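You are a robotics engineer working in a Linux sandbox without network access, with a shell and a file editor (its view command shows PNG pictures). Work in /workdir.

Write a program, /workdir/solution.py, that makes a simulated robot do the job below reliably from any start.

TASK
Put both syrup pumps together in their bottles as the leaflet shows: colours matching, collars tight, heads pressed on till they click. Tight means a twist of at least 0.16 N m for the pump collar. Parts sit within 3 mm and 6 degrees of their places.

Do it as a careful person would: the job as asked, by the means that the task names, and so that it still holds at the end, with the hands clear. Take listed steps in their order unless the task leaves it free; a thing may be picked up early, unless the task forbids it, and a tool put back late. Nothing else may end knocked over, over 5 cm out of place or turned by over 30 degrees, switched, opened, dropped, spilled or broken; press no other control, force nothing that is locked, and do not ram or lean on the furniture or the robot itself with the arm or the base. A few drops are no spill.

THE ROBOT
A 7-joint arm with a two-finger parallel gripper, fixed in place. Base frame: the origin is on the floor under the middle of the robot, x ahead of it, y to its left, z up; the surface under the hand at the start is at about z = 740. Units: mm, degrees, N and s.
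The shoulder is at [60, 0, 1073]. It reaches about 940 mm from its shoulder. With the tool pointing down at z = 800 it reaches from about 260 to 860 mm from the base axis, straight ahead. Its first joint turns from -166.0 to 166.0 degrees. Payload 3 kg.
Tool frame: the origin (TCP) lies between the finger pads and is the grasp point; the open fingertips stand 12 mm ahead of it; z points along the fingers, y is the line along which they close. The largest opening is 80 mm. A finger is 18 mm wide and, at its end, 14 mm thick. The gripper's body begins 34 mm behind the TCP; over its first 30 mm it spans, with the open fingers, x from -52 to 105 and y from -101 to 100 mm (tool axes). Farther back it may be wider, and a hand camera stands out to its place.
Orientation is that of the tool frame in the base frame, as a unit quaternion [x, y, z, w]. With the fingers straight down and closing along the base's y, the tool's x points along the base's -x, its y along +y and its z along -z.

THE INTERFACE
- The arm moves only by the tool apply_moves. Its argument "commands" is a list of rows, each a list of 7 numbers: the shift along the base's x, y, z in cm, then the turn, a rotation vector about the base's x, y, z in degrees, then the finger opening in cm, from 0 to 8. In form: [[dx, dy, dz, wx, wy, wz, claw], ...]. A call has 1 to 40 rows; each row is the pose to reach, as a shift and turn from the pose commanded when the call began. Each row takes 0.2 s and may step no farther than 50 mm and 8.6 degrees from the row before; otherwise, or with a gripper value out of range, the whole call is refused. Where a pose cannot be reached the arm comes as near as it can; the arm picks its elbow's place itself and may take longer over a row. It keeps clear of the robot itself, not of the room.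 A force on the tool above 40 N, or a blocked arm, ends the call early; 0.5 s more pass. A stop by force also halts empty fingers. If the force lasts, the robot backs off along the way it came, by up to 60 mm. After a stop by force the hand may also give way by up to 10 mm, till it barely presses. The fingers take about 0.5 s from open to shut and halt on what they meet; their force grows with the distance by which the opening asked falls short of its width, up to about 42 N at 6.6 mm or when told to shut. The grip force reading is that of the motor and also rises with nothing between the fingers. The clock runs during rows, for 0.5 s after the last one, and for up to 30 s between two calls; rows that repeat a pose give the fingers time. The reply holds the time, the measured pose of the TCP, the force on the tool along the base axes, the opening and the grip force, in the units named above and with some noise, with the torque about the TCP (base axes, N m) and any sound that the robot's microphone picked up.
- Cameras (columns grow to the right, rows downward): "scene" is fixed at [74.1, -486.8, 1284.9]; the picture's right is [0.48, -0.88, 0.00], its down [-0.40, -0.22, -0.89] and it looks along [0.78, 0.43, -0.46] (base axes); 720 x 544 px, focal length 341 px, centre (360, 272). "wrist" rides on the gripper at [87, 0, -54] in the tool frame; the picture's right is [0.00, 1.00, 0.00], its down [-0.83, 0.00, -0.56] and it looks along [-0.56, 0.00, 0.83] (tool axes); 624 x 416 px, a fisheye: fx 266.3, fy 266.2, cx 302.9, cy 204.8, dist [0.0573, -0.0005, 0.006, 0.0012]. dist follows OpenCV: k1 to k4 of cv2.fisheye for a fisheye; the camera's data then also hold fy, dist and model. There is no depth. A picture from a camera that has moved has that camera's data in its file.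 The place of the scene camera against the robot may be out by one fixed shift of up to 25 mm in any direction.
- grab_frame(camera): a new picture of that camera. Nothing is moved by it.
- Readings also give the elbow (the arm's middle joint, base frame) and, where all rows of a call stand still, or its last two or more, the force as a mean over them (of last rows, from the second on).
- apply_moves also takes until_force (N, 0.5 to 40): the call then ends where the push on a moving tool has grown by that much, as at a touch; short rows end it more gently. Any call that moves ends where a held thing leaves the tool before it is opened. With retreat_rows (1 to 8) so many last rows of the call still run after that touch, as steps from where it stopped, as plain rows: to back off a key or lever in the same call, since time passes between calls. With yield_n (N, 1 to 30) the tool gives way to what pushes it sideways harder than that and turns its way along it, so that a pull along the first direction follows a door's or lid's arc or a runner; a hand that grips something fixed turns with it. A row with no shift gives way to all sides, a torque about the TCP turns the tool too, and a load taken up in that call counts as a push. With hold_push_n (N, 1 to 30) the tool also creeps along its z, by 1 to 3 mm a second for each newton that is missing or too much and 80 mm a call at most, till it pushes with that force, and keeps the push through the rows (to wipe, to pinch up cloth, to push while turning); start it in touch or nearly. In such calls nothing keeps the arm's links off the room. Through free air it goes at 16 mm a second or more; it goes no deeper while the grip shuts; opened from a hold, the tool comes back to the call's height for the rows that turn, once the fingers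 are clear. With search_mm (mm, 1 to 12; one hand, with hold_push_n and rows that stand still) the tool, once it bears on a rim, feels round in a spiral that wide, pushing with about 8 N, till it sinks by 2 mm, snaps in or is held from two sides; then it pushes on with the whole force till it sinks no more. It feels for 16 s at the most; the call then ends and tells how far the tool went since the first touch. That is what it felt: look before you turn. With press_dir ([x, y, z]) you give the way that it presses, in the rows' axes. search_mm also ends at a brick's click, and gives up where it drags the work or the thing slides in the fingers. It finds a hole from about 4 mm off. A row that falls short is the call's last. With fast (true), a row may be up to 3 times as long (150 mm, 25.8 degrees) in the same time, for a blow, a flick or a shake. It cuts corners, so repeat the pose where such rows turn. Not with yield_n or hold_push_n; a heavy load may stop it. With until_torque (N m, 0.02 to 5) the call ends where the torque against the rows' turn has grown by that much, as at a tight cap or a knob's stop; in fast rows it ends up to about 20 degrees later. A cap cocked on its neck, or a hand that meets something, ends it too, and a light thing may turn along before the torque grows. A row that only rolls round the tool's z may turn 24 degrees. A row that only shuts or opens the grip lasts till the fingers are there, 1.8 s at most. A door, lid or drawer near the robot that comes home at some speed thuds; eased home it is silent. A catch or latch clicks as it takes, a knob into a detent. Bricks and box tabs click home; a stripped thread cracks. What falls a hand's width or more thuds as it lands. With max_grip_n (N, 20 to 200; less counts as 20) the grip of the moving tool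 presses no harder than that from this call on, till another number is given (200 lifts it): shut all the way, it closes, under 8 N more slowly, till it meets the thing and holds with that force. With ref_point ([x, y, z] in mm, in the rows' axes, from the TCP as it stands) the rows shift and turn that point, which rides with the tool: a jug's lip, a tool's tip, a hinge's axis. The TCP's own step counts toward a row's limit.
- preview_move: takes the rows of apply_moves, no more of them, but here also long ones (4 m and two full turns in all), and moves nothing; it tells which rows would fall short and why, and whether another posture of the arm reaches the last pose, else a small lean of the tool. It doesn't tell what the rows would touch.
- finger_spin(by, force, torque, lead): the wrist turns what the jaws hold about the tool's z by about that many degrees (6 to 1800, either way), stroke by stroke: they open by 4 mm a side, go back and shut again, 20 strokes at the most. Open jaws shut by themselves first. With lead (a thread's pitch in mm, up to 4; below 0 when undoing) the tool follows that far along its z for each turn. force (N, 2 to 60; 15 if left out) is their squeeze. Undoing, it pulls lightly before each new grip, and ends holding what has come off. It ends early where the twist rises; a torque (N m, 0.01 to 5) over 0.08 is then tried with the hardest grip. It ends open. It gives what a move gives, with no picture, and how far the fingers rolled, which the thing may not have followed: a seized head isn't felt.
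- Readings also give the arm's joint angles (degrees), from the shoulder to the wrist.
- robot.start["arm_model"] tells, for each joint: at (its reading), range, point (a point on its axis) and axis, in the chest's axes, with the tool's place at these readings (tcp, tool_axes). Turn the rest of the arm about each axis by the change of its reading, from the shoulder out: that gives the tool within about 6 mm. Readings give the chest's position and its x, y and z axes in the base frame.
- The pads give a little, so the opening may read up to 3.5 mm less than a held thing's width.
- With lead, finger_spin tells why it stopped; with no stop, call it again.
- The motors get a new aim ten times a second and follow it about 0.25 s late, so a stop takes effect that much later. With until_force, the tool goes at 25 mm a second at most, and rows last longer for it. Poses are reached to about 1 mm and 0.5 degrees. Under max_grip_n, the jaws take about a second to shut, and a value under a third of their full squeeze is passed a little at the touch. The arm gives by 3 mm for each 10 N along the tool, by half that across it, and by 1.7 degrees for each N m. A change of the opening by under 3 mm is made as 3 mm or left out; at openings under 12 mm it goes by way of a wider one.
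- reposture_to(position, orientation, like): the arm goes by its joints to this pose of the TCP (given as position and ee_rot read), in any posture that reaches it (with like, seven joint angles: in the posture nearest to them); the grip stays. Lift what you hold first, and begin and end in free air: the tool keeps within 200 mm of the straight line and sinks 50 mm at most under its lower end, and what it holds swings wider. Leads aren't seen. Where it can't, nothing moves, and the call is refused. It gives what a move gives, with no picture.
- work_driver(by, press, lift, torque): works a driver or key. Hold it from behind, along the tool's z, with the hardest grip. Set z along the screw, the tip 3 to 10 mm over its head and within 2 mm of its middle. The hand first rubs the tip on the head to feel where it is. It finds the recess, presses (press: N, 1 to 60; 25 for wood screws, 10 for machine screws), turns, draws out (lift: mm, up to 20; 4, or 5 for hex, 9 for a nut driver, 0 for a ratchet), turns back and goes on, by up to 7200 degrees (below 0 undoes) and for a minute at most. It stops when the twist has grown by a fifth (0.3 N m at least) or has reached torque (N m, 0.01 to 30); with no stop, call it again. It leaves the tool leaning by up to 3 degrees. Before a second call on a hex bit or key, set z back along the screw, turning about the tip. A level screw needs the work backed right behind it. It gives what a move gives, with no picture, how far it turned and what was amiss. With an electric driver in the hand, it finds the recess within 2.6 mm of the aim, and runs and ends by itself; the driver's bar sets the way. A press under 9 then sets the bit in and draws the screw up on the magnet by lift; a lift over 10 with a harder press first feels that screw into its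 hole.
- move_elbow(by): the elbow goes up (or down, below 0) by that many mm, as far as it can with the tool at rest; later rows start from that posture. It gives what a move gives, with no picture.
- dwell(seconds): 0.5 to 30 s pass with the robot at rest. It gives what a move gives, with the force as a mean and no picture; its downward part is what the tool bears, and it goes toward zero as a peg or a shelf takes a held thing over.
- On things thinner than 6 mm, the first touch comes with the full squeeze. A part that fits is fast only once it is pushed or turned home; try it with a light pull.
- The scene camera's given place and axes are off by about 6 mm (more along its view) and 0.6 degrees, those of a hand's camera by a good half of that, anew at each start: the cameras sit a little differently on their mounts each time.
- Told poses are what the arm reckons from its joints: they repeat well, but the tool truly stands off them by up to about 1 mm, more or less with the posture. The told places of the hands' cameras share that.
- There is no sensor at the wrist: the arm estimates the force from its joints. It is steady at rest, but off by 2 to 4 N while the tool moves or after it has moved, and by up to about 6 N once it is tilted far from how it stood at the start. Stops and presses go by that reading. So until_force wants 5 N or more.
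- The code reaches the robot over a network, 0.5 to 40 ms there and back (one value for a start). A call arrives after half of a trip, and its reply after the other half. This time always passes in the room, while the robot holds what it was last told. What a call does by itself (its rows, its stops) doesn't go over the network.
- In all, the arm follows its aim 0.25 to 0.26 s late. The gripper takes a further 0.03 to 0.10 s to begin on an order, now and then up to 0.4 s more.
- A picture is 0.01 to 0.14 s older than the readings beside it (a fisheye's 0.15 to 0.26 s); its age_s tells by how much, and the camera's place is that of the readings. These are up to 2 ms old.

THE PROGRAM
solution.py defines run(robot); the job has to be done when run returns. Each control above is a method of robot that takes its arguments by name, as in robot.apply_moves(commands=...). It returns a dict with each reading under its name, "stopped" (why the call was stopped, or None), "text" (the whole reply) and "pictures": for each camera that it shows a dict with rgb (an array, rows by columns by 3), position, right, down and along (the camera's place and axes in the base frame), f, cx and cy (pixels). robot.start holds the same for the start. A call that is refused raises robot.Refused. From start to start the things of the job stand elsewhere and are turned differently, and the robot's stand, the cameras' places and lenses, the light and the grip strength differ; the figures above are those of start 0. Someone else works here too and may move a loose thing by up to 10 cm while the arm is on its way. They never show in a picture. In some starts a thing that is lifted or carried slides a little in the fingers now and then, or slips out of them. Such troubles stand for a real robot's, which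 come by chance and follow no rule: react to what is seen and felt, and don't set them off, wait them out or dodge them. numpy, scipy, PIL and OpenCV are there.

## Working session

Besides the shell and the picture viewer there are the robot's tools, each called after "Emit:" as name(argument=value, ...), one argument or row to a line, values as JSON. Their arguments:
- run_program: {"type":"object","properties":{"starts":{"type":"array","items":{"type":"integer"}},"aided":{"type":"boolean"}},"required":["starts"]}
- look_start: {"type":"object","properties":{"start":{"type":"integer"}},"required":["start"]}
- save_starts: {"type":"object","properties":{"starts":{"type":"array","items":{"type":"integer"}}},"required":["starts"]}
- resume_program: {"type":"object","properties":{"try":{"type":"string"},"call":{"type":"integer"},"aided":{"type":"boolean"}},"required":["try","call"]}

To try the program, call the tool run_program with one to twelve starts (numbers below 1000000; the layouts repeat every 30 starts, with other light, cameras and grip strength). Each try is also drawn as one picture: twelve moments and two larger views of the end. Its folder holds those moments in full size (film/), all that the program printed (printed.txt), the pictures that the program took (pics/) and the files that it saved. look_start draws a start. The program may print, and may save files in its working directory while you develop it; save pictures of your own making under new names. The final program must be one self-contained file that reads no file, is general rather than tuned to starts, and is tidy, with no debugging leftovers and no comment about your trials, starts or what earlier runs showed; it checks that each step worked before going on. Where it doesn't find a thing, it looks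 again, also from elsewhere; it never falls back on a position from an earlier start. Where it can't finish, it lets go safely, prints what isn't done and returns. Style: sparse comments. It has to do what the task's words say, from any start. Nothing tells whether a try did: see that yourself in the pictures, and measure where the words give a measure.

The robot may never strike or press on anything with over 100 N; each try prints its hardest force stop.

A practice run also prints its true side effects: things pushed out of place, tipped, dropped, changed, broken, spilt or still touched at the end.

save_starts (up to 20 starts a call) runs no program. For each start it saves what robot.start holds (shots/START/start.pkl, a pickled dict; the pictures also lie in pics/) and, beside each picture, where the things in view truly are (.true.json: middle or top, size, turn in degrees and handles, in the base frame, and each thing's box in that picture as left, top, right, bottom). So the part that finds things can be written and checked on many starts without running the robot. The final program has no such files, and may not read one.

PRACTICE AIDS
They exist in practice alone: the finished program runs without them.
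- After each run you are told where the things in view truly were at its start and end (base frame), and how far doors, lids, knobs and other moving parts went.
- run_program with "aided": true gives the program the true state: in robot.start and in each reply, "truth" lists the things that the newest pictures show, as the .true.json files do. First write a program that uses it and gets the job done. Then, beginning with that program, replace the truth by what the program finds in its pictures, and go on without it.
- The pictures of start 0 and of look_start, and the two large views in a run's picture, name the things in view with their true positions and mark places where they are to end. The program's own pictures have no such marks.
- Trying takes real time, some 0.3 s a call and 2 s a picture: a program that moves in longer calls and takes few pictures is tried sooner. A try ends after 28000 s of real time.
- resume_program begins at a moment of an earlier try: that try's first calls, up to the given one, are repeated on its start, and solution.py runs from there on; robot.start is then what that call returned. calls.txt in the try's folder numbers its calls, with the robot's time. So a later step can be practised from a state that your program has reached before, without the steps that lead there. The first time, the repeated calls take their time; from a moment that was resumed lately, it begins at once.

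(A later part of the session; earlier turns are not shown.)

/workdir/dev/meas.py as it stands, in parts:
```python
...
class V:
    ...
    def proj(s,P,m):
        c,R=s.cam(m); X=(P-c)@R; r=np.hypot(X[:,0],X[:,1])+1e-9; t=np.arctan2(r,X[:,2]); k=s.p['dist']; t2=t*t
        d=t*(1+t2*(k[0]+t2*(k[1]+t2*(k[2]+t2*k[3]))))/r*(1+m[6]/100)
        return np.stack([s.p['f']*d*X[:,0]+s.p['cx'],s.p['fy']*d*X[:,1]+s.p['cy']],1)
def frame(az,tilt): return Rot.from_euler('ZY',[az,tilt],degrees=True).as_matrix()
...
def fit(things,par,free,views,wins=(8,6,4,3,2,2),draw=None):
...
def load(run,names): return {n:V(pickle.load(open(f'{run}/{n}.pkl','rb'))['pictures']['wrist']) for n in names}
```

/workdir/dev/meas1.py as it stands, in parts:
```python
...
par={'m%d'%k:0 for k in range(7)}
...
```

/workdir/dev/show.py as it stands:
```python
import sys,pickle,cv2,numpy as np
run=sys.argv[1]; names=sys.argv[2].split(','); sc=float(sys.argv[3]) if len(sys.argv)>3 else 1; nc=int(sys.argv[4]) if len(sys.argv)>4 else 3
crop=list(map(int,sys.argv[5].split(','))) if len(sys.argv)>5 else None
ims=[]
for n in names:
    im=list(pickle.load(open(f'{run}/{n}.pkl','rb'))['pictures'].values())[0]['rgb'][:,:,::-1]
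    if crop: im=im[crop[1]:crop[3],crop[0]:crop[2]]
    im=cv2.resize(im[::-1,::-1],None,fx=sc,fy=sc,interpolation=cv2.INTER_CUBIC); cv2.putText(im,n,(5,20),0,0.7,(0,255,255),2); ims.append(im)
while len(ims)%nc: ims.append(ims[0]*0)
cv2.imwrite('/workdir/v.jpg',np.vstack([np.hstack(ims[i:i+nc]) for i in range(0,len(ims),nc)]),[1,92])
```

View /workdir/v.jpg

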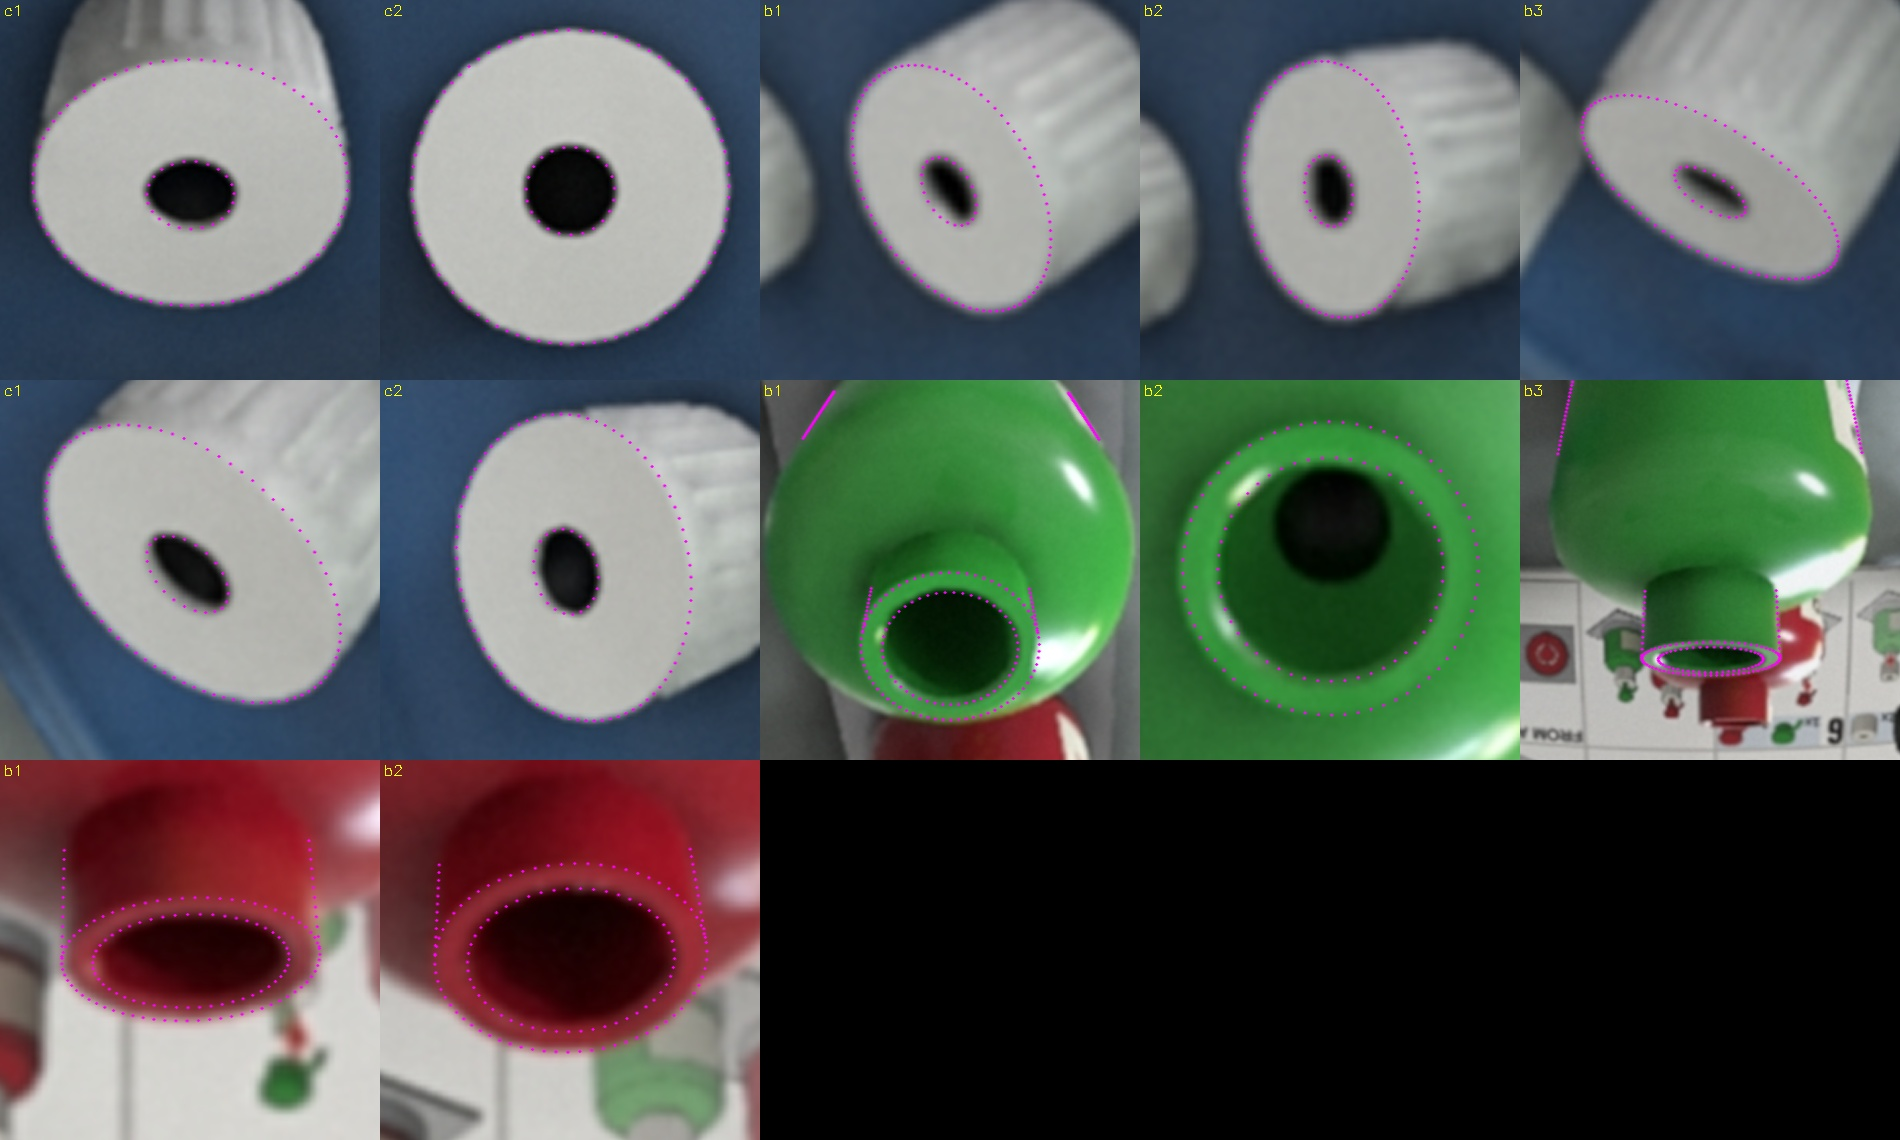

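```bash
cd /workdir; cat > dev/meas2.py <<'EOF'
exec(open('/workdir/dev/meas1.py').read().split("fit(T,par")[0])
par.update(gx=631,rx=755,cr=21.5,ch=6)
M=['m%d'%k for k in range(6)]
fit(T,par,M+'gx gy rx ry'.split(),views,wins=(10,8,6,4))
fit(T,par,M+'cr ch gx gy rx ry nr ni nz br'.split(),views,wins=(3,2,2))
def bar(p):
    pr=[(0,p['b_tip']),(p['b_t'],p['b_tip']),(p['b_t'],p['b_cone']),(p['b_r'],p['b_body']),(p['b_r'],0),(p['b_f'],0),(p['b_f'],p['b_ft']),(p['b_r2'],p['b_ft']),(p['b_r2'],p['b_top']),(p['b_in'],p['b_top']),(p['b_in'],-40),(0,-40)]
    R=frame(p['baz'],p['bt']); return pr,np.array([p['bx'],p['by'],p['bz']])+46*R[:,2],R
def pl(k): 
    def g(p):
        R=frame(p[k+'az'],p[k+'t'])
        return [(0,0),(p['pr'],0),(p['pr'],p['ph']),(p['ps'],p['ph']),(p['ps'],p['pl']-1.5),(p['ps']-1.2,p['pl']),(0,p['pl'])],np.array([p[k+'x'],p[k+'y'],p[k+'z']])-25*R[:,2],R
    return g
def tube(k,z,a): return lambda p:([(0,749),(p[a+'o'],749),(p[a+'o'],p[a+'z']),(p[a+'i'],p[a+'z']),(p[a+'i'],750),(0,750)],(p[k+'x'],p[k+'y'],0),E)
par.update(b_r2=12,pz=765,paz=0,pt=0,qx=556,qy=75,qz=747,qaz=-90,qt=94,to=17,ti=14,tz=824,t1x=780,t1y=300,t2x=780,t2y=200)
T2=[dict(geo=bar,circ=[1,5,6,8,9],sides=[1,2,3,7],views=['r1','r2','s1','p1']),dict(geo=pl('p'),circ=[1,2,5],sides=[1,3],views=['p1','p2','r2']),dict(geo=pl('q'),circ=[1,2,5],sides=[1,3],views=['b1','b2','b3'])]
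fit(T2,par,'bx by bz baz bt px py qx qy qaz'.split(),views,wins=(10,8,6,4))
fit(T2,par,'bx by bz baz bt px py qx qy qz qt qaz pr ph ps pl b_r b_r2 b_f b_ft b_top b_body b_cone b_t b_tip b_in'.split(),views,wins=(4,3,2,2))
pickle.dump(par,open('dev/par.pkl','wb'))
EOF
python3 dev/meas2.py | grep '{'
```

```text
{'m0': 0.07, 'm1': -1.59, 'm2': 2.17, 'm3': 0.8, 'm4': -0.34, 'm5': 0.38, 'gx': 631.91, 'gy': -42.81, 'rx': 754.31, 'ry': -32.27}
{'m0': 0.08, 'm1': -2.21, 'm2': 1.9, 'm3': 0.23, 'm4': -0.34, 'm5': 0.51, 'cr': 21.64, 'ch': 6.03, 'gx': 631.55, 'gy': -42.74, 'rx': 754.55, 'ry': -32.4, 'nr': 17.05, 'ni': 12.98, 'nz': 866.44, 'br': 44.35}
{'bx': 660.24, 'by': 379.3, 'bz': 758.77, 'baz': -99.59, 'bt': 86.66, 'px': 456.97, 'py': 301.91, 'qx': 556.31, 'qy': 74.85, 'qaz': -89.62}
{'bx': 660.34, 'by': 378.0, 'bz': 755.23, 'baz': -99.74, 'bt': 85.46, 'px': 456.21, 'py': 301.64, 'qx': 556.1, 'qy': 76.15, 'qz': 746.49, 'qt': 94.48, 'qaz': -90.02, 'pr': 8.03, 'ph': 14.28, 'ps': 5.34, 'pl': 50.38, 'b_r': 12.5, 'b_r2': 12.56, 'b_f': 16.87, 'b_ft': 2.24, 'b_top': 13.6, 'b_body': -46.9, 'b_cone': -56.32, 'b_t': 3.8, 'b_tip': -107.75, 'b_in': 6.09}
```

View /workdir/v.jpg

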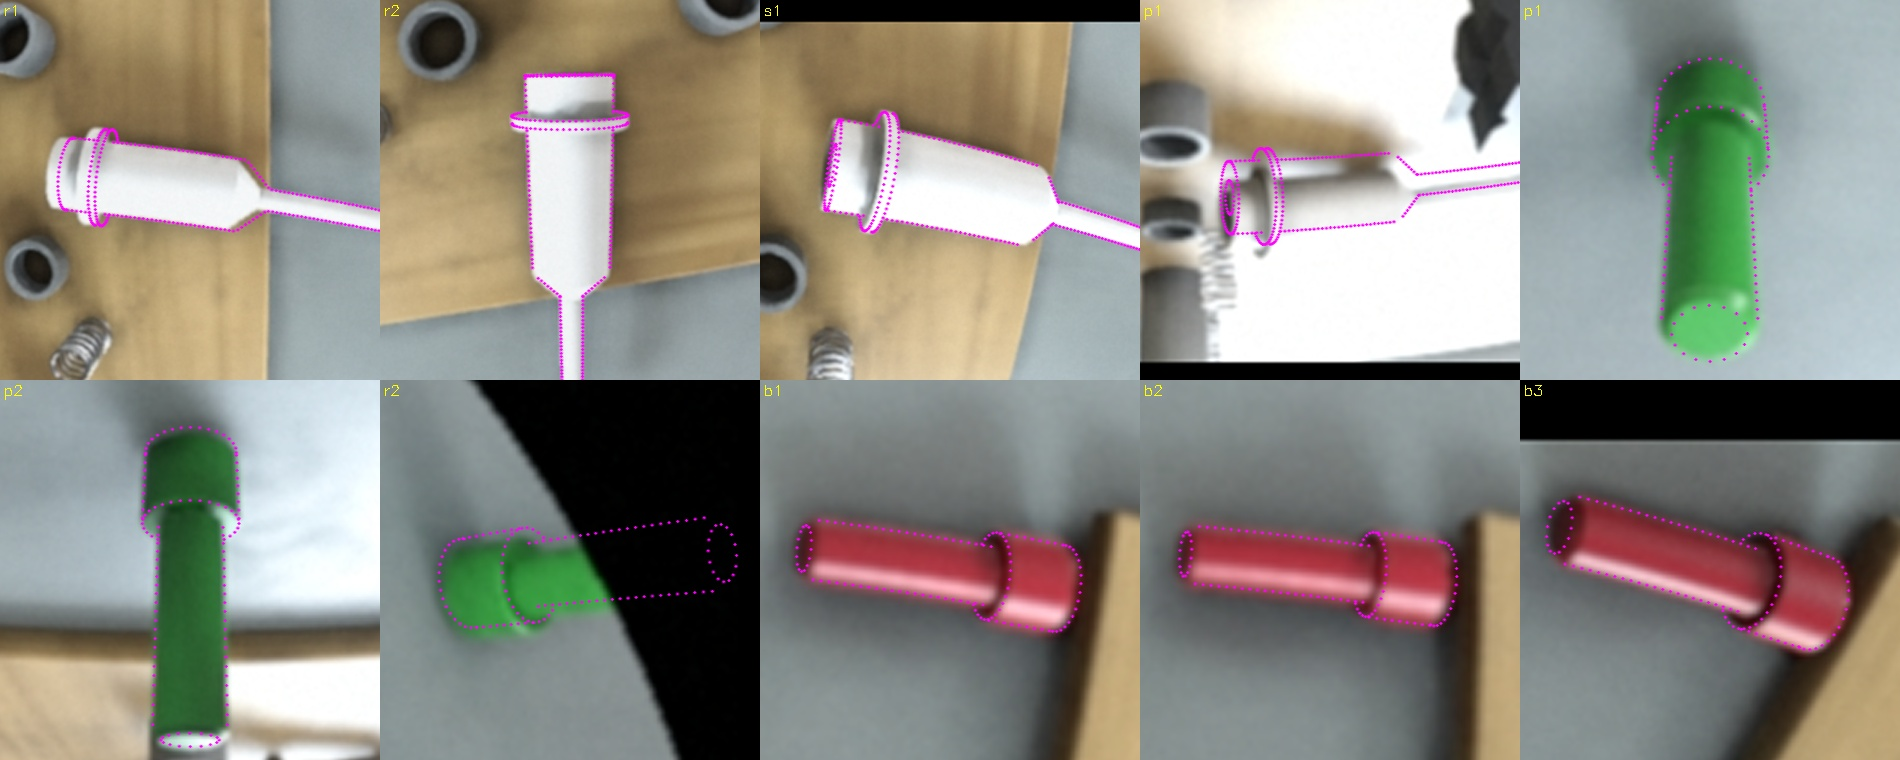

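```bash
cd /workdir; cat > dev/meas3.py <<'EOF'
exec(open('/workdir/dev/meas2.py').read().replace("fit(T,par,","(T,par,").replace(",wins=(",",dict(a=(").replace("2))","2)))").replace("4))","4)))").split("fit(T2")[0])
par=pickle.load(open('dev/par.pkl','rb'))
par.update(bz=761,by=378,b_r=11.9,b_r2=11.9,b_f=16,b_ft=3,b_top=15,b_body=-45,b_cone=-53,b_t=3.5,b_tip=-107,b_in=9.3)
def ground(vn,u,v,z):
    from scipy.optimize import fsolve
    m=np.array([par['m%d'%k] for k in range(7)])
    return least_squares(lambda x: views[vn].proj(np.array([[*x,z]]),m)[0]-[623-u,415-v],views[vn].c0[:2]+[50,0]).x
for k,vn,u,v,z in [('t1','s1',1603-1248,1309-1248,824),('t2','b1',737-624,546-416,824),('s1','r2',1018-624,1586-1248,763),('s2','r2',857-624,1614-1248,763),('s3','b2',1355-1248,647-416,763),('s4','b2',1342-1248,721-416,763)]:
    par[k+'x'],par[k+'y']=ground(vn,u,v,z); print(k,par[k+'x'],par[k+'y'])
par.update(so=12,si=9,sz=763,uo=12,ui=9,uz=763,hx=745,hy=-280,h2x=745,h2y=-380,hr=17,hb=13,hs=756,hz=768)
head=lambda k:(lambda p:([(0,744),(p['hb'],744),(p['hb'],p['hs']),(p['hr'],p['hs']),(p['hr'],p['hz']-1),(p['hr']-1,p['hz']),(0,p['hz'])],(p[k+'x'],p[k+'y'],0),E))
T3=[dict(geo=bar,circ=[1,5,6,8,9],sides=[1,2,3,7],views=['r1','r2','s1']),dict(geo=tube('t1',0,'t'),circ=[1,2,3],sides=[1],views=['s1','b1']),dict(geo=tube('t2',0,'t'),circ=[1,2,3],sides=[1],views=['r1','b1']),
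dict(geo=tube('s1',0,'s'),circ=[1,2,3],sides=[1],views=['s1','r2']),dict(geo=tube('s2',0,'u'),circ=[1,2,3],sides=[1],views=['r1','r2']),dict(geo=tube('s3',0,'s'),circ=[1,2,3],sides=[1],views=['b2']),dict(geo=tube('s4',0,'u'),circ=[1,2,3],sides=[1],views=['b2']),
dict(geo=head('h'),circ=[1,3,5],sides=[1,3],views=['h1','h2','c2']),dict(geo=head('h2'),circ=[1,3,5],sides=[1,3],views=['h1'])]
fit(T3,par,'bx by baz bt b_top b_body b_cone b_tip t1x t1y t2x t2y s1x s1y s2x s2y s3x s3y s4x s4y so si sz uo ui uz to ti hr hb hs b_r b_r2 b_f b_ft b_t'.split(),views,wins=(6,5,4,3,2,2))
pickle.dump(par,open('dev/par3.pkl','wb'))
EOF
python3 dev/meas3.py
```

```text
t1 766.6616129915483 301.1981433209017
t2 770.8186961813368 191.92902453577688
s1 684.6814272136118 302.33212205186624
s2 602.9398636179678 301.98762272031274
s3 683.4738274172481 191.67629569266754
s4 602.2878195651166 193.78209193571274
6 2823 0.897
5 2728 0.741
4 2696 0.64
3 2583 0.532
2 2481 0.446
2 2493 0.435
{'bx': 659.41, 'by': 375.94, 'baz': -99.8, 'bt': 85.95, 'b_top': 11.07, 'b_body': -46.04, 'b_cone': -55.09, 'b_tip': -107.15, 't1x': 769.18, 't1y': 299.61, 't2x': 769.58, 't2y': 200.31, 's1x': 687.57, 's1y': 299.73, 's2x': 601.43, 's2y': 301.29, 's3x': 686.91, 's3y': 205.67, 's4x': 600.29, 's4y': 198.03, 'so': 8.42, 'si': 8.42, 'sz': 753.16, 'uo': 11.98, 'ui': 8.63, 'uz': 767.07, 'to': 15.32, 'ti': 12.06, 'hr': 17.46, 'hb': 14.79, 'hs': 757.59, 'b_r': 11.98, 'b_r2': 12.13, 'b_f': 16.48, 'b_ft': 1.84, 'b_t': 3.63}
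```

View /workdir/v.jpg

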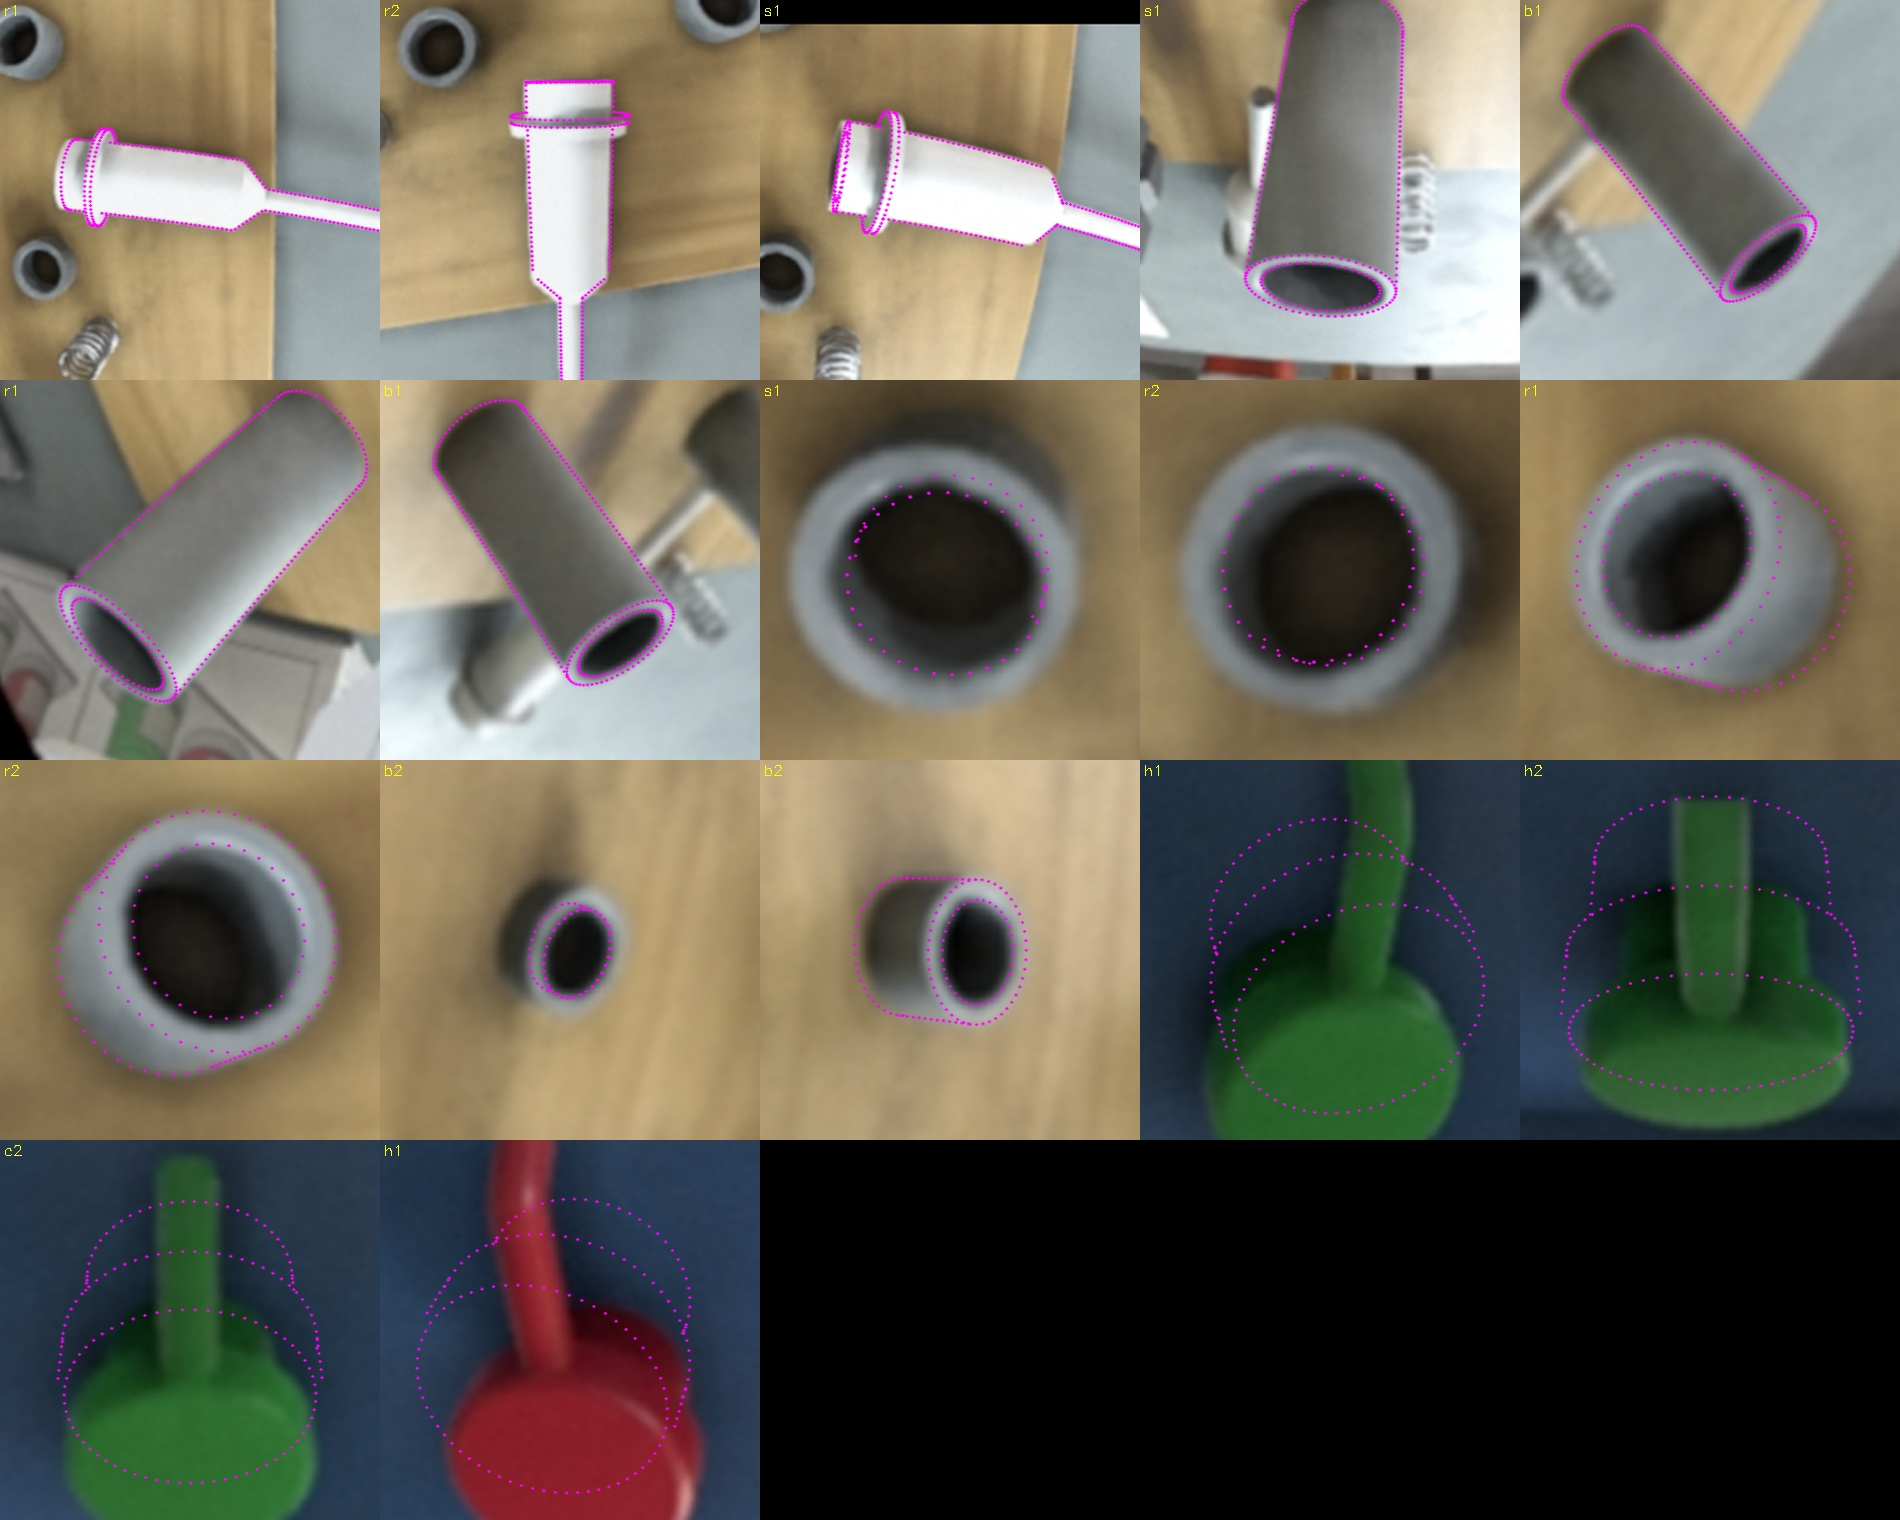

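```bash
cd /workdir
cat > dev/a_base.py <<'EOF'
"""Assembles two syrup pumps: barrels, springs, plungers, collars, heads."""
import itertools

import cv2
import numpy as np
from scipy import ndimage
from scipy.spatial.transform import Rotation

TABLE, BOARD, TRAY, NECK = 740.0, 749.0, 744.0, 866.0
UP = np.array([0.0, 0.0, 1.0])
DOWN = np.diag([-1.0, 1.0, -1.0])
CAMERA = np.array([87.0, 0.0, -54.0])


class Trouble(Exception):
    """A step did not work out."""


def norm(v):
    return np.linalg.norm(v, axis=-1)


def unit(v):
    return v / (norm(v)[..., None] + 1e-12)


def turn(vector):
    return Rotation.from_rotvec(vector, degrees=True).as_matrix()


def turn_of(matrix):
    return Rotation.from_matrix(matrix).as_rotvec(degrees=True)


def about_y(angle):
    return turn(np.multiply.outer(angle, [0.0, 1.0, 0.0]))


def about_z(angle):
    return turn(np.multiply.outer(angle, UP))


def heading(v):
    return np.degrees(np.arctan2(v[..., 1], v[..., 0]))


def level(angle):
    a = np.radians(angle)
    return np.stack([np.cos(a), np.sin(a), 0 * a], -1)


def angle_between(a, b):
    return np.degrees(np.arccos(np.clip((unit(a) * unit(b)).sum(-1), -1, 1)))


def wrap(angle):
    return (angle + 180) % 360 - 180


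def grid(*axes):
    return [a.ravel() for a in np.meshgrid(*axes, indexing="ij")]


EOF
cat > dev/b_things.py <<'EOF'
# ---------------------------------------------------------------- things

class Shape:
    """A solid of revolution, given by its section as (radius, height) corners."""

    def __init__(self, section, rims, sides):
        self.section = np.array(section, float)
        self.rims, self.sides = rims, sides
        self.low, self.high = self.section[:, 1].min(), self.section[:, 1].max()
        self.radius = self.section[:, 0].max()
        solid = np.zeros((int((self.high - self.low) * 5) + 20, int(self.radius * 5) + 10), np.uint8)
        cv2.fillPoly(solid, [np.round((self.section - [0, self.low - 2]) * 5).astype(np.int32)], 1)
        self.solid = cv2.erode(solid, np.ones((3, 3), np.uint8))
        step = 4 if self.radius < 25 else 9
        rings = []
        for a, b in zip(self.section, self.section[1:]):
            for r, h in np.linspace(a, b, int(norm(b - a) / step) + 2)[1:]:
                rings.append(r * level(np.linspace(0, 360, int(6.3 * r / step) + 2)[1:]) + h * UP)
            if b[1] == self.high and b[0] < a[0]:
                break
        self.skin = np.concatenate(rings)


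SHAPES = {
    "barrel": Shape([(0, -108), (3.5, -108), (3.5, -54), (11.8, -45), (11.8, 0), (16, 0), (16, 3), (11.8, 3),
                     (11.8, 14), (9.3, 14), (9.3, -40), (0, -40)], [1, 5, 6, 8, 9], [1, 2, 3, 7]),
    "spring": Shape([(0, 0), (7.7, 0), (7.7, 30), (0, 30)], [1, 2], [1]),
    "plunger": Shape([(0, 0), (8.2, 0), (8.2, 14), (5.5, 14), (5.5, 48.5), (4.3, 50), (0, 50)], [1, 2, 5], [1, 3]),
    "collar": Shape([(19, 0), (21.5, 0), (21.5, 33), (6.2, 33), (6.2, 31), (19, 31)], [1, 2, 3], [1]),
    "head": Shape([(0, 0), (13, 0), (13, 13), (17, 13), (17, 23), (16, 24), (0, 24)], [1, 3, 5], [1, 3]),
    "bottle": Shape([(0, -122), (44.3, -122), (44.3, -48), (40, -36), (17, -21), (17, 0), (13, 0), (13, -110),
                     (0, -110)], [5, 6], [1, 4]),
    "tube": Shape([(0, 0), (15.5, 0), (15.5, 75), (12, 75), (12, 1), (0, 1)], [1, 2, 3], [1]),
    "cup": Shape([(0, 0), (11.5, 0), (11.5, 12), (8.3, 12), (8.3, 1), (0, 1)], [1, 2, 3], [1]),
    "socket": Shape([(0, 0), (11.8, 0), (11.8, 17), (8.7, 17), (8.7, 1), (0, 1)], [1, 2, 3], [1]),
}
SPOUT = np.array([(15, 0, 18), (22, 0, 18), (29, 0, 17.5), (36, 0, 16), (41, 0, 12), (44, 0, 8)], float)


class Thing:
    """A part with its pose; its z is its axis, and a head's spout points along its x."""

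    def __init__(self, kind, pos, rot=None, colour=None):
        self.kind, self.colour, self.shape = kind, colour, SHAPES[kind]
        self.pos = np.array(pos, float)
        self.rot = np.eye(3) if rot is None else np.array(rot, float)

    def __str__(self):
        return f"{self.colour} {self.kind}" if self.colour else self.kind

    @property
    def axis(self):
        return self.rot[:, 2]

    @property
    def middle(self):
        return self.pos + self.axis * (self.shape.low + self.shape.high) / 2

    def moved(self, pos=None, rot=None):
        return Thing(self.kind, self.pos if pos is None else pos, self.rot if rot is None else rot, self.colour)

    def skin(self):
        points = self.shape.skin
        if self.kind == "head":
            points = np.concatenate([points] + [SPOUT + d for d in 4 * np.vstack([np.eye(3), -np.eye(3)])])
        return points @ self.rot.T + self.pos


class Slab:
    """A flat rectangle on the table."""

    def __init__(self, centre, yaw, size, top):
        self.centre, self.yaw, self.top = np.array([centre[0], centre[1], 0.0]), yaw, top
        self.half = np.array(size) / 2

    def outside(self, points):
        return (np.abs(((points - self.centre) @ about_z(self.yaw))[..., :2]) - self.half).max(-1)

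    def at(self, x, y, z):
        return np.stack(np.broadcast_arrays(x, y, z), -1) @ about_z(self.yaw).T + self.centre

    def rim(self, step):
        corners = self.half * [(1, 1), (-1, 1), (-1, -1), (1, -1), (1, 1)]
        x, y = np.concatenate([np.linspace(a, b, int(norm(b - a) / step) + 1)
                               for a, b in zip(corners, corners[1:])]).T
        return self.at(x, y, self.top)


def leaflet_skin(slab):
    """Points on the easel; the slab's x points the way that the leaflet faces."""
    t, y = grid(np.linspace(0, 1, 28), np.linspace(-214, 214, 36))
    face = slab.at(100 - 196 * t, y, TABLE + 270 * t)
    x, y, z = grid(np.linspace(-100, 100, 12), [-214, -110, 0, 110, 214], np.linspace(0, 270, 16))
    under = z < (100 - x) * 270 / 196
    return np.concatenate([face, slab.at(x[under], y[under], TABLE + z[under])])


EOF
cat > dev/c_arm.py <<'EOF'
# ---------------------------------------------------------------- arm

class Kinematics:
    def __init__(self, start):
        model, axes = start["arm_model"], np.array(start["chest axes"])
        self.at, self.limits = np.array(model["at"]), np.array(model["range"])
        self.points = start["chest position"] + np.array(model["point"]) @ axes
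        self.axes = unit(np.array(model["axis"]) @ axes)
        self.tcp = np.array(start["position"], float)
        self.rot = Rotation.from_quat(start["ee_rot"]).as_matrix()
        self.shoulder = self.points[0]

    def forward(self, q):
        """Tool positions and rotations, joint points and joint axes for rows of joint angles."""
        rot, shift = np.tile(np.eye(3), (len(q), 1, 1)), np.zeros((len(q), 3))
        points, axes = [], []
        for point, axis, angle in zip(self.points, self.axes, (q - self.at).T):
            points.append(rot @ point + shift)
            axes.append(rot @ axis)
            rot = rot @ turn(angle[:, None] * axis)
            shift = points[-1] - rot @ point
        return rot @ self.tcp + shift, rot @ self.rot, np.stack(points, 1), np.stack(axes, 1)

    def solve(self, pos, rot):
        """Elbow-up joint angles, and the degrees that they have to spare (below 0: out of reach)."""
        q = np.tile([0.0, 20, 0, 100, 0, 60, 0], (len(pos), 1))
        q[:, 0] = heading(pos - 150 * rot[:, :, 2] - self.shoulder)
        low, high = self.limits.T.copy()
        low[3], low[6], high[6] = 30, -1e3, 1e3
        q[:, 6] = turn_of(self.forward(q)[1].transpose(0, 2, 1) @ rot)[:, 2]
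        for step in range(36):
            p, r, points, axes = self.forward(q)
            miss = np.hstack([(pos - p) / 300, np.radians(turn_of(rot @ r.transpose(0, 2, 1)))])
            jac = np.concatenate([np.cross(axes, p[:, None] - points) / 300, axes], 2)
            inverse = jac @ np.linalg.inv(jac.transpose(0, 2, 1) @ jac + 2e-4 * np.eye(6))
            wish = np.zeros_like(q)
            if step < 26:
                wish[:, 2] = -0.4 * q[:, 2]
                wish = np.radians(wish + np.maximum(low + 15 - q, 0) - np.maximum(q - high + 15, 0))
            miss_left = miss - (wish[:, None] @ jac)[:, 0]
            change = np.degrees((inverse @ miss_left[..., None])[..., 0] + wish)
            q = np.clip(q + change / np.maximum(1, np.abs(change).max(1, keepdims=True) / 20), low, high)
        middle = self.limits[6].mean()
        q[:, 6] = middle + wrap(q[:, 6] - middle)
        low[6], high[6] = self.limits[6]
        spare = np.minimum(q - low, high - q).min(1)
        return q, np.where(norm(miss) < 0.002, spare, -1.0)


def hand_boxes(opening):
    """Centres and half sizes of boxes round the hand in the tool frame, with room to spare."""
    w = opening / 2
    boxes = [(-25, 25, -105, 105, -60, -31), (-35, 35, -108, 108, -130, -52), (-56, -20, -22, 22, -95, -42),
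             (72, 116, -19, 19, -90, -43), (25, 90, -12, 12, -104, -62)]
    for a, b, z0, z1, x in ((w, w + 15, -9, 12.5, 10), (w + 8, w + 22, -17, -7, 11), (w + 3, w + 29, -34, -16, 12)):
        boxes += [(-x, x, a, b, z0, z1), (-x, x, -b, -a, z0, z1)]
    boxes = np.array(boxes, float).reshape(-1, 3, 2)
    return boxes.mean(2), (boxes[..., 1] - boxes[..., 0]) / 2


class Room:
    """What stands on the table, for keeping clear of it."""

    def __init__(self, kin):
        self.kin, self.things = kin, []
        self.board = self.tray = self.leaflet = None

    def floor(self, points, margin=0.0):
        z = np.full(points.shape[:-1], TABLE)
        for slab, top in ((self.tray, TRAY), (self.board, BOARD)):
            if slab is not None:
                z = np.where(slab.outside(points) < margin, top, z)
        return z

    def points(self, skip=()):
        parts = [t.skin() for t in self.things if t not in skip] + [np.zeros((1, 3))]
        parts += [slab.rim(5) for slab in (self.tray, self.board) if slab is not None]
        if self.leaflet is not None:
            parts.append(leaflet_skin(self.leaflet))
        return np.concatenate(parts)

    def hand_gap(self, pos, rot, opening, skip=(), held=None, far=30.0):
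        """Per pose, the distance of the hand and its load from all things, and from the table."""
        centres, halves = hand_boxes(opening)
        corners = (centres[:, None] + halves[:, None] * list(itertools.product((-1, 1), repeat=3))).reshape(-1, 3)
        if held is not None:
            beads = np.linspace(held.pos + held.axis * held.shape.low, held.pos + held.axis * held.shape.high, 7)
            size = 45 if held.kind == "head" else held.shape.radius
            centres, halves = np.vstack([centres, beads]), np.vstack([halves, np.full((7, 3), size)])
            corners = np.vstack([corners, held.skin()[::7]])
        corners = corners @ rot.transpose(0, 2, 1) + pos[:, None]
        height = (corners[..., 2] - self.floor(corners, 1.0)).min(1)
        cloud, gap = self.points(skip), np.full(len(pos), far)
        low, high = (centres - halves).min(0) - far, (centres + halves).max(0) + far
        cloud = cloud[((cloud > pos.min(0) - 260) & (cloud < pos.max(0) + 260)).all(1)]
        for i, (p, r) in enumerate(zip(pos, rot)):
            near = (cloud - p) @ r
            near = near[((near > low) & (near < high)).all(1)]
            if len(near):
                d = np.abs(near[:, None] - centres) - halves
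                gap[i] = min(far, (norm(np.maximum(d, 0)) + np.minimum(d.max(2), 0)).min())
        return gap, height

    def arm_gap(self, q):
        """Per posture, the distance of wrist and forearm from all things and the table."""
        pos, rot, joints, axes = self.kin.forward(q)
        wrist, elbow, z = joints[:, 5], joints[:, 3], rot[:, :, 2]
        balls = [(pos - 140 * z, 58), (pos - 200 * z, 58), (pos - 245 * z, 52), (wrist, 68),
                 (pos + rot @ [-45, -45, -140], 40)]
        balls += [(wrist + side * axes[:, 5] + (elbow - wrist) * t, 62) for side in (-50, 50) for t in (0, 0.2)]
        balls += [(wrist + (elbow - wrist) * t, 85) for t in (0.35, 0.5, 0.65, 0.8, 1)]
        cloud = self.points()
        cloud = np.vstack([cloud[cloud[:, 2] > 790][::2], np.zeros(3)])
        gaps = []
        for centre, radius in balls:
            squares = (centre ** 2).sum(1)[:, None] + (cloud ** 2).sum(1) - 2 * centre @ cloud.T
            gaps.append(np.minimum(np.sqrt(np.abs(squares.min(1))), centre[:, 2] - 780) - radius)
        return np.min(gaps, 0)

    def gap(self, q, opening, held=None):
        pos, rot = self.kin.forward(q)[:2]
        return np.min([*self.hand_gap(pos, rot, opening, held=held), self.arm_gap(q)], 0)

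    def route(self, start, goal, opening, held=None):
        """Joint angles along a free way between two postures."""
        ends = np.array([start, goal])
        pos, rot = self.kin.forward(ends)[:2]
        end_gap = self.gap(ends, opening, held)
        stops = [[start], [goal]]
        for side in (0, 1):
            inward = unit((self.kin.shoulder - pos[side]) * [1, 1, 0])
            rise, pull = grid([60, 130, 220, 320], [0, 40, 100])
            q, spare = self.kin.solve(pos[side] + rise[:, None] * UP + pull[:, None] * inward,
                                      np.tile(rot[side], (len(rise), 1, 1)))
            q[:, 6] = ends[side, 6] + wrap(q[:, 6] - ends[side, 6])
            for h in np.unique(rise):
                stops[side] += list(q[(rise == h) & (spare > 2)][:1])
        for i, j in sorted(itertools.product(range(len(stops[0])), range(len(stops[1]))), key=sum):
            knots = stops[0][:i + 1] + stops[1][j::-1]
            path = np.vstack([np.linspace(a, b, int((np.abs(b - a) / [2, 2, 3, 2, 5, 4, 6]).max()) + 2)[1:]
                              for a, b in zip(knots, knots[1:])])
            away = norm(self.kin.forward(path)[0][:, None] - pos)
            need = np.minimum(24, (end_gap + 0.15 * away).min(1)) - 3
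            if (self.gap(path, opening, held) >= need).all():
                return path
        raise Trouble("no free way for the arm")


class Arm:
    def __init__(self, robot, room):
        self.robot, self.room, self.kin = robot, room, room.kin
        self.held = None
        self.read(robot.start)
        self.opening = min(80.0, self.width)

    def read(self, reply):
        self.reply = reply
        self.pos = np.array(reply["position"], float)
        self.rot = Rotation.from_quat(reply["ee_rot"]).as_matrix()
        self.q = np.array(reply["joint angles"], float)
        self.force = np.array(reply["contact_force"], float)
        self.width = reply["width"]
        return reply

    def rows(self, rows, **options):
        """Runs rows of shift (mm) and turn (degrees); tells why they were stopped, if they were."""
        commands = [[*(float(x) / 10 for x in row[:3]), *map(float, row[3:]), self.opening / 10] for row in rows]
        reply = self.read(self.robot.apply_moves(commands=commands, **options))
        log("rows", len(rows), np.round(rows[-1], 1), options, "->", self.pos, self.force, self.width, reply["stopped"], self.q, reply["clock"], reply.get("sound"))
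        return reply["stopped"]

    def follow(self, poses, step=45.0, **options):
        """Moves through the poses and rests at the last."""
        fine, (p0, r0) = [], (self.pos, self.rot)
        for p1, r1 in poses:
            swing = turn_of(r1 @ r0.T)
            n = int(max(norm(p1 - p0) / step, norm(swing) / 8) * 3) + 1
            fine += [(p0 + (p1 - p0) * k / n, turn(swing * k / n) @ r0) for k in range(1, n + 1)]
            p0, r0 = p1, r1
        base = last = (self.pos, self.rot)
        rows = []
        for pose, after in zip(fine, fine[1:] + [None]):
            if after and norm(after[0] - last[0]) < step and norm(turn_of(after[1] @ last[1].T)) < 8:
                continue
            last = pose
            rows.append(np.r_[pose[0] - base[0], turn_of(pose[1] @ base[1].T)])
            if after is None or len(rows) >= 37 or norm(rows[-1][3:]) > 160:
                stopped = self.rows(rows + ([] if after else rows[-1:]), **options)
                if stopped:
                    return stopped
                base, rows = pose, []
        return None

    def line(self, pos, rot=None, **options):
        return self.follow([(np.array(pos, float), self.rot if rot is None else rot)], **options)

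    def shift(self, by, **options):
        return self.line(self.pos + by, **options)

    def settle(self, pos, rot):
        for _ in range(3):
            if norm(pos - self.pos) < 0.3 and norm(turn_of(rot @ self.rot.T)) < 0.3:
                break
            self.line(pos, rot)

    def travel(self, pos, rot):
        """Goes to a pose by a free way."""
        q, spare = self.kin.solve(pos[None], rot[None])
        if spare[0] < 0:
            raise Trouble("out of reach")
        width = self.opening if self.held is None else self.width
        path = self.room.route(self.q, q[0], width, self.held)
        ps, rs = self.kin.forward(path)[:2]
        if self.follow(list(zip(ps[:-1], rs[:-1])) + [(pos, rot)]):
            raise Trouble("stopped on the way")
        log("  travel planned", q[0].round(), "got", self.q.round(), "miss", (self.pos - pos).round(1))
        if norm(self.pos - pos) > 5 or norm(turn_of(rot @ self.rot.T)) > 3:
            raise Trouble("the arm fell short")

    def fingers(self, opening, **options):
        self.opening = float(opening)
        return self.rows([np.zeros(6)] * 2, **options)


EOF
cat > dev/z_log.py <<'EOF'
import pickle, time
np.set_printoptions(precision=1, suppress=True, linewidth=200)
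def log(*a): print(*a)
def snap(robot, name, cam='wrist'):
    rep=robot.grab_frame(camera=cam); pickle.dump(rep,open(name+'.pkl','wb')); return rep
EOF
cat > dev/t_kin.py <<'EOF'
import sys
exec(open('dev/a_base.py').read()+open('dev/b_things.py').read()+open('dev/c_arm.py').read()+open('dev/z_log.py').read())
st=pickle.load(open('shots/8/start.pkl','rb')); k=Kinematics(st)
print(k.forward(np.array([[28.2, 71.0, -0.2, 37.1, 6.6, 84.2, 26.9],[-4.8, 13.7, 5.3, 142.2, 31.9, -2.3, -32.2],[32.6, 54.9, 4.6, 68.4, -14.7, 67.7, -37.5]]))[0], [718.3,378,837],[604.5,-43,890.5],[663.5,397.7,828.5])
az,b=grid(np.arange(0,360,30.),[0,30,55,75,90.])
R=about_z(az)@about_y(-b)@DOWN
for P in ([630,0,890],[800,110,890],[916,-173,775],[770,480,770]):
    t=time.time(); q,s=k.solve(np.tile(P,(len(R),1)).astype(float),R); print(P,time.time()-t); print(s.reshape(12,5).T.round())
for n,s in SHAPES.items(): print(n,len(s.skin))
EOF
python3 dev/t_kin.py
```

```text
[[718.6 377.2 837.2]
 [605.1 -43.4 891. ]
 [663.6 397.2 828.7]] [718.3, 378, 837] [604.5, -43, 890.5] [663.5, 397.7, 828.5]
[630, 0, 890] 0.038149118423461914
[[ 51.  51.  51.  51.  51.  51.  29.  -1.  -1.  29.  51.  51.]
 [ 25.  42.  46.  55.  66.  49.  29.   9.  -9.  -6.   9.  26.]
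 [ -1.  41.  47.  62.  59.  41.  29.   9.  -4. -11. -12.  -3.]
 [ -1.  30.  48.  62.  47.   4.  -1.  -2.  -5.  -5.   1.  12.]
 [ -1.  28.  50.  54.  37.  -1.  -1.  -1.  -8.  -3.   6.  18.]]
[800, 110, 890] 0.03874659538269043
[[ 44.  44.  44.  44.  44.  44.  37.   7.  -9.  21.  44.  44.]
 [ 44.  50.  58.  45.  17.  -1.  -1.  -1.  -1.   3.  21.  45.]
 [  6.  15.  58.  41.  -1.  -1.  -1.  -1.  -1.  -1.  -1.  -3.]
 [ -1.  -1.  54.  36.  -1.  -1.  -1.  -1.  -1.  -1. -12.  -7.]
 [ -1.  -1.  49.  30.  -1.  -1.  -1.  -1.  -1.  -1. -15.   2.]]
[916, -173, 775] 0.03612208366394043
[[-1. -1. -1. -1. -1. -1. -1. -1. -1. -1. -1. -1.]
 [11. -1. -1. -1. -1. -1. -1. -1. -1. -1. -1.  8.]
 [15.  9. -1. -1. -1. -1. -1. -1. -1. -1. -1. 17.]
 [-1.  9. -1. -1. -1. -1. -1. -1. -1. -1. -1. -1.]
 [-1. -1. -1. -1. -1. -1. -1. -1. -1. -1. -1. -1.]]
[770, 480, 770] 0.034592390060424805
[[ -1.  -1.  -1.  -1.  -1.  -1.  -1.  -1.  -1.  -1.  -1.  -1.]
 [ 14.  25.  19.  -1.  -1.  -1.  -1.  -1.  -1.  -1.  -1.  -1.]
 [ 13.  19.  24.  -1.  -1.  -1.  -1.  -1.  -1.  -1.  -1.  -1.]
 [-15.  -1.  -1.  -1.  -1.  -1.  -1.  -1.  -1.  -1.  -1.  -1.]
 [ -4.  -1.  -1.  -1.  -1.  -1.  -1.  -1.  -1.  -1.  -1.  -1.]]
barrel 562
spring 132
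plunger 176
collar 416
head 296
bottle 561
tube 558
cup 129
socket 148
```

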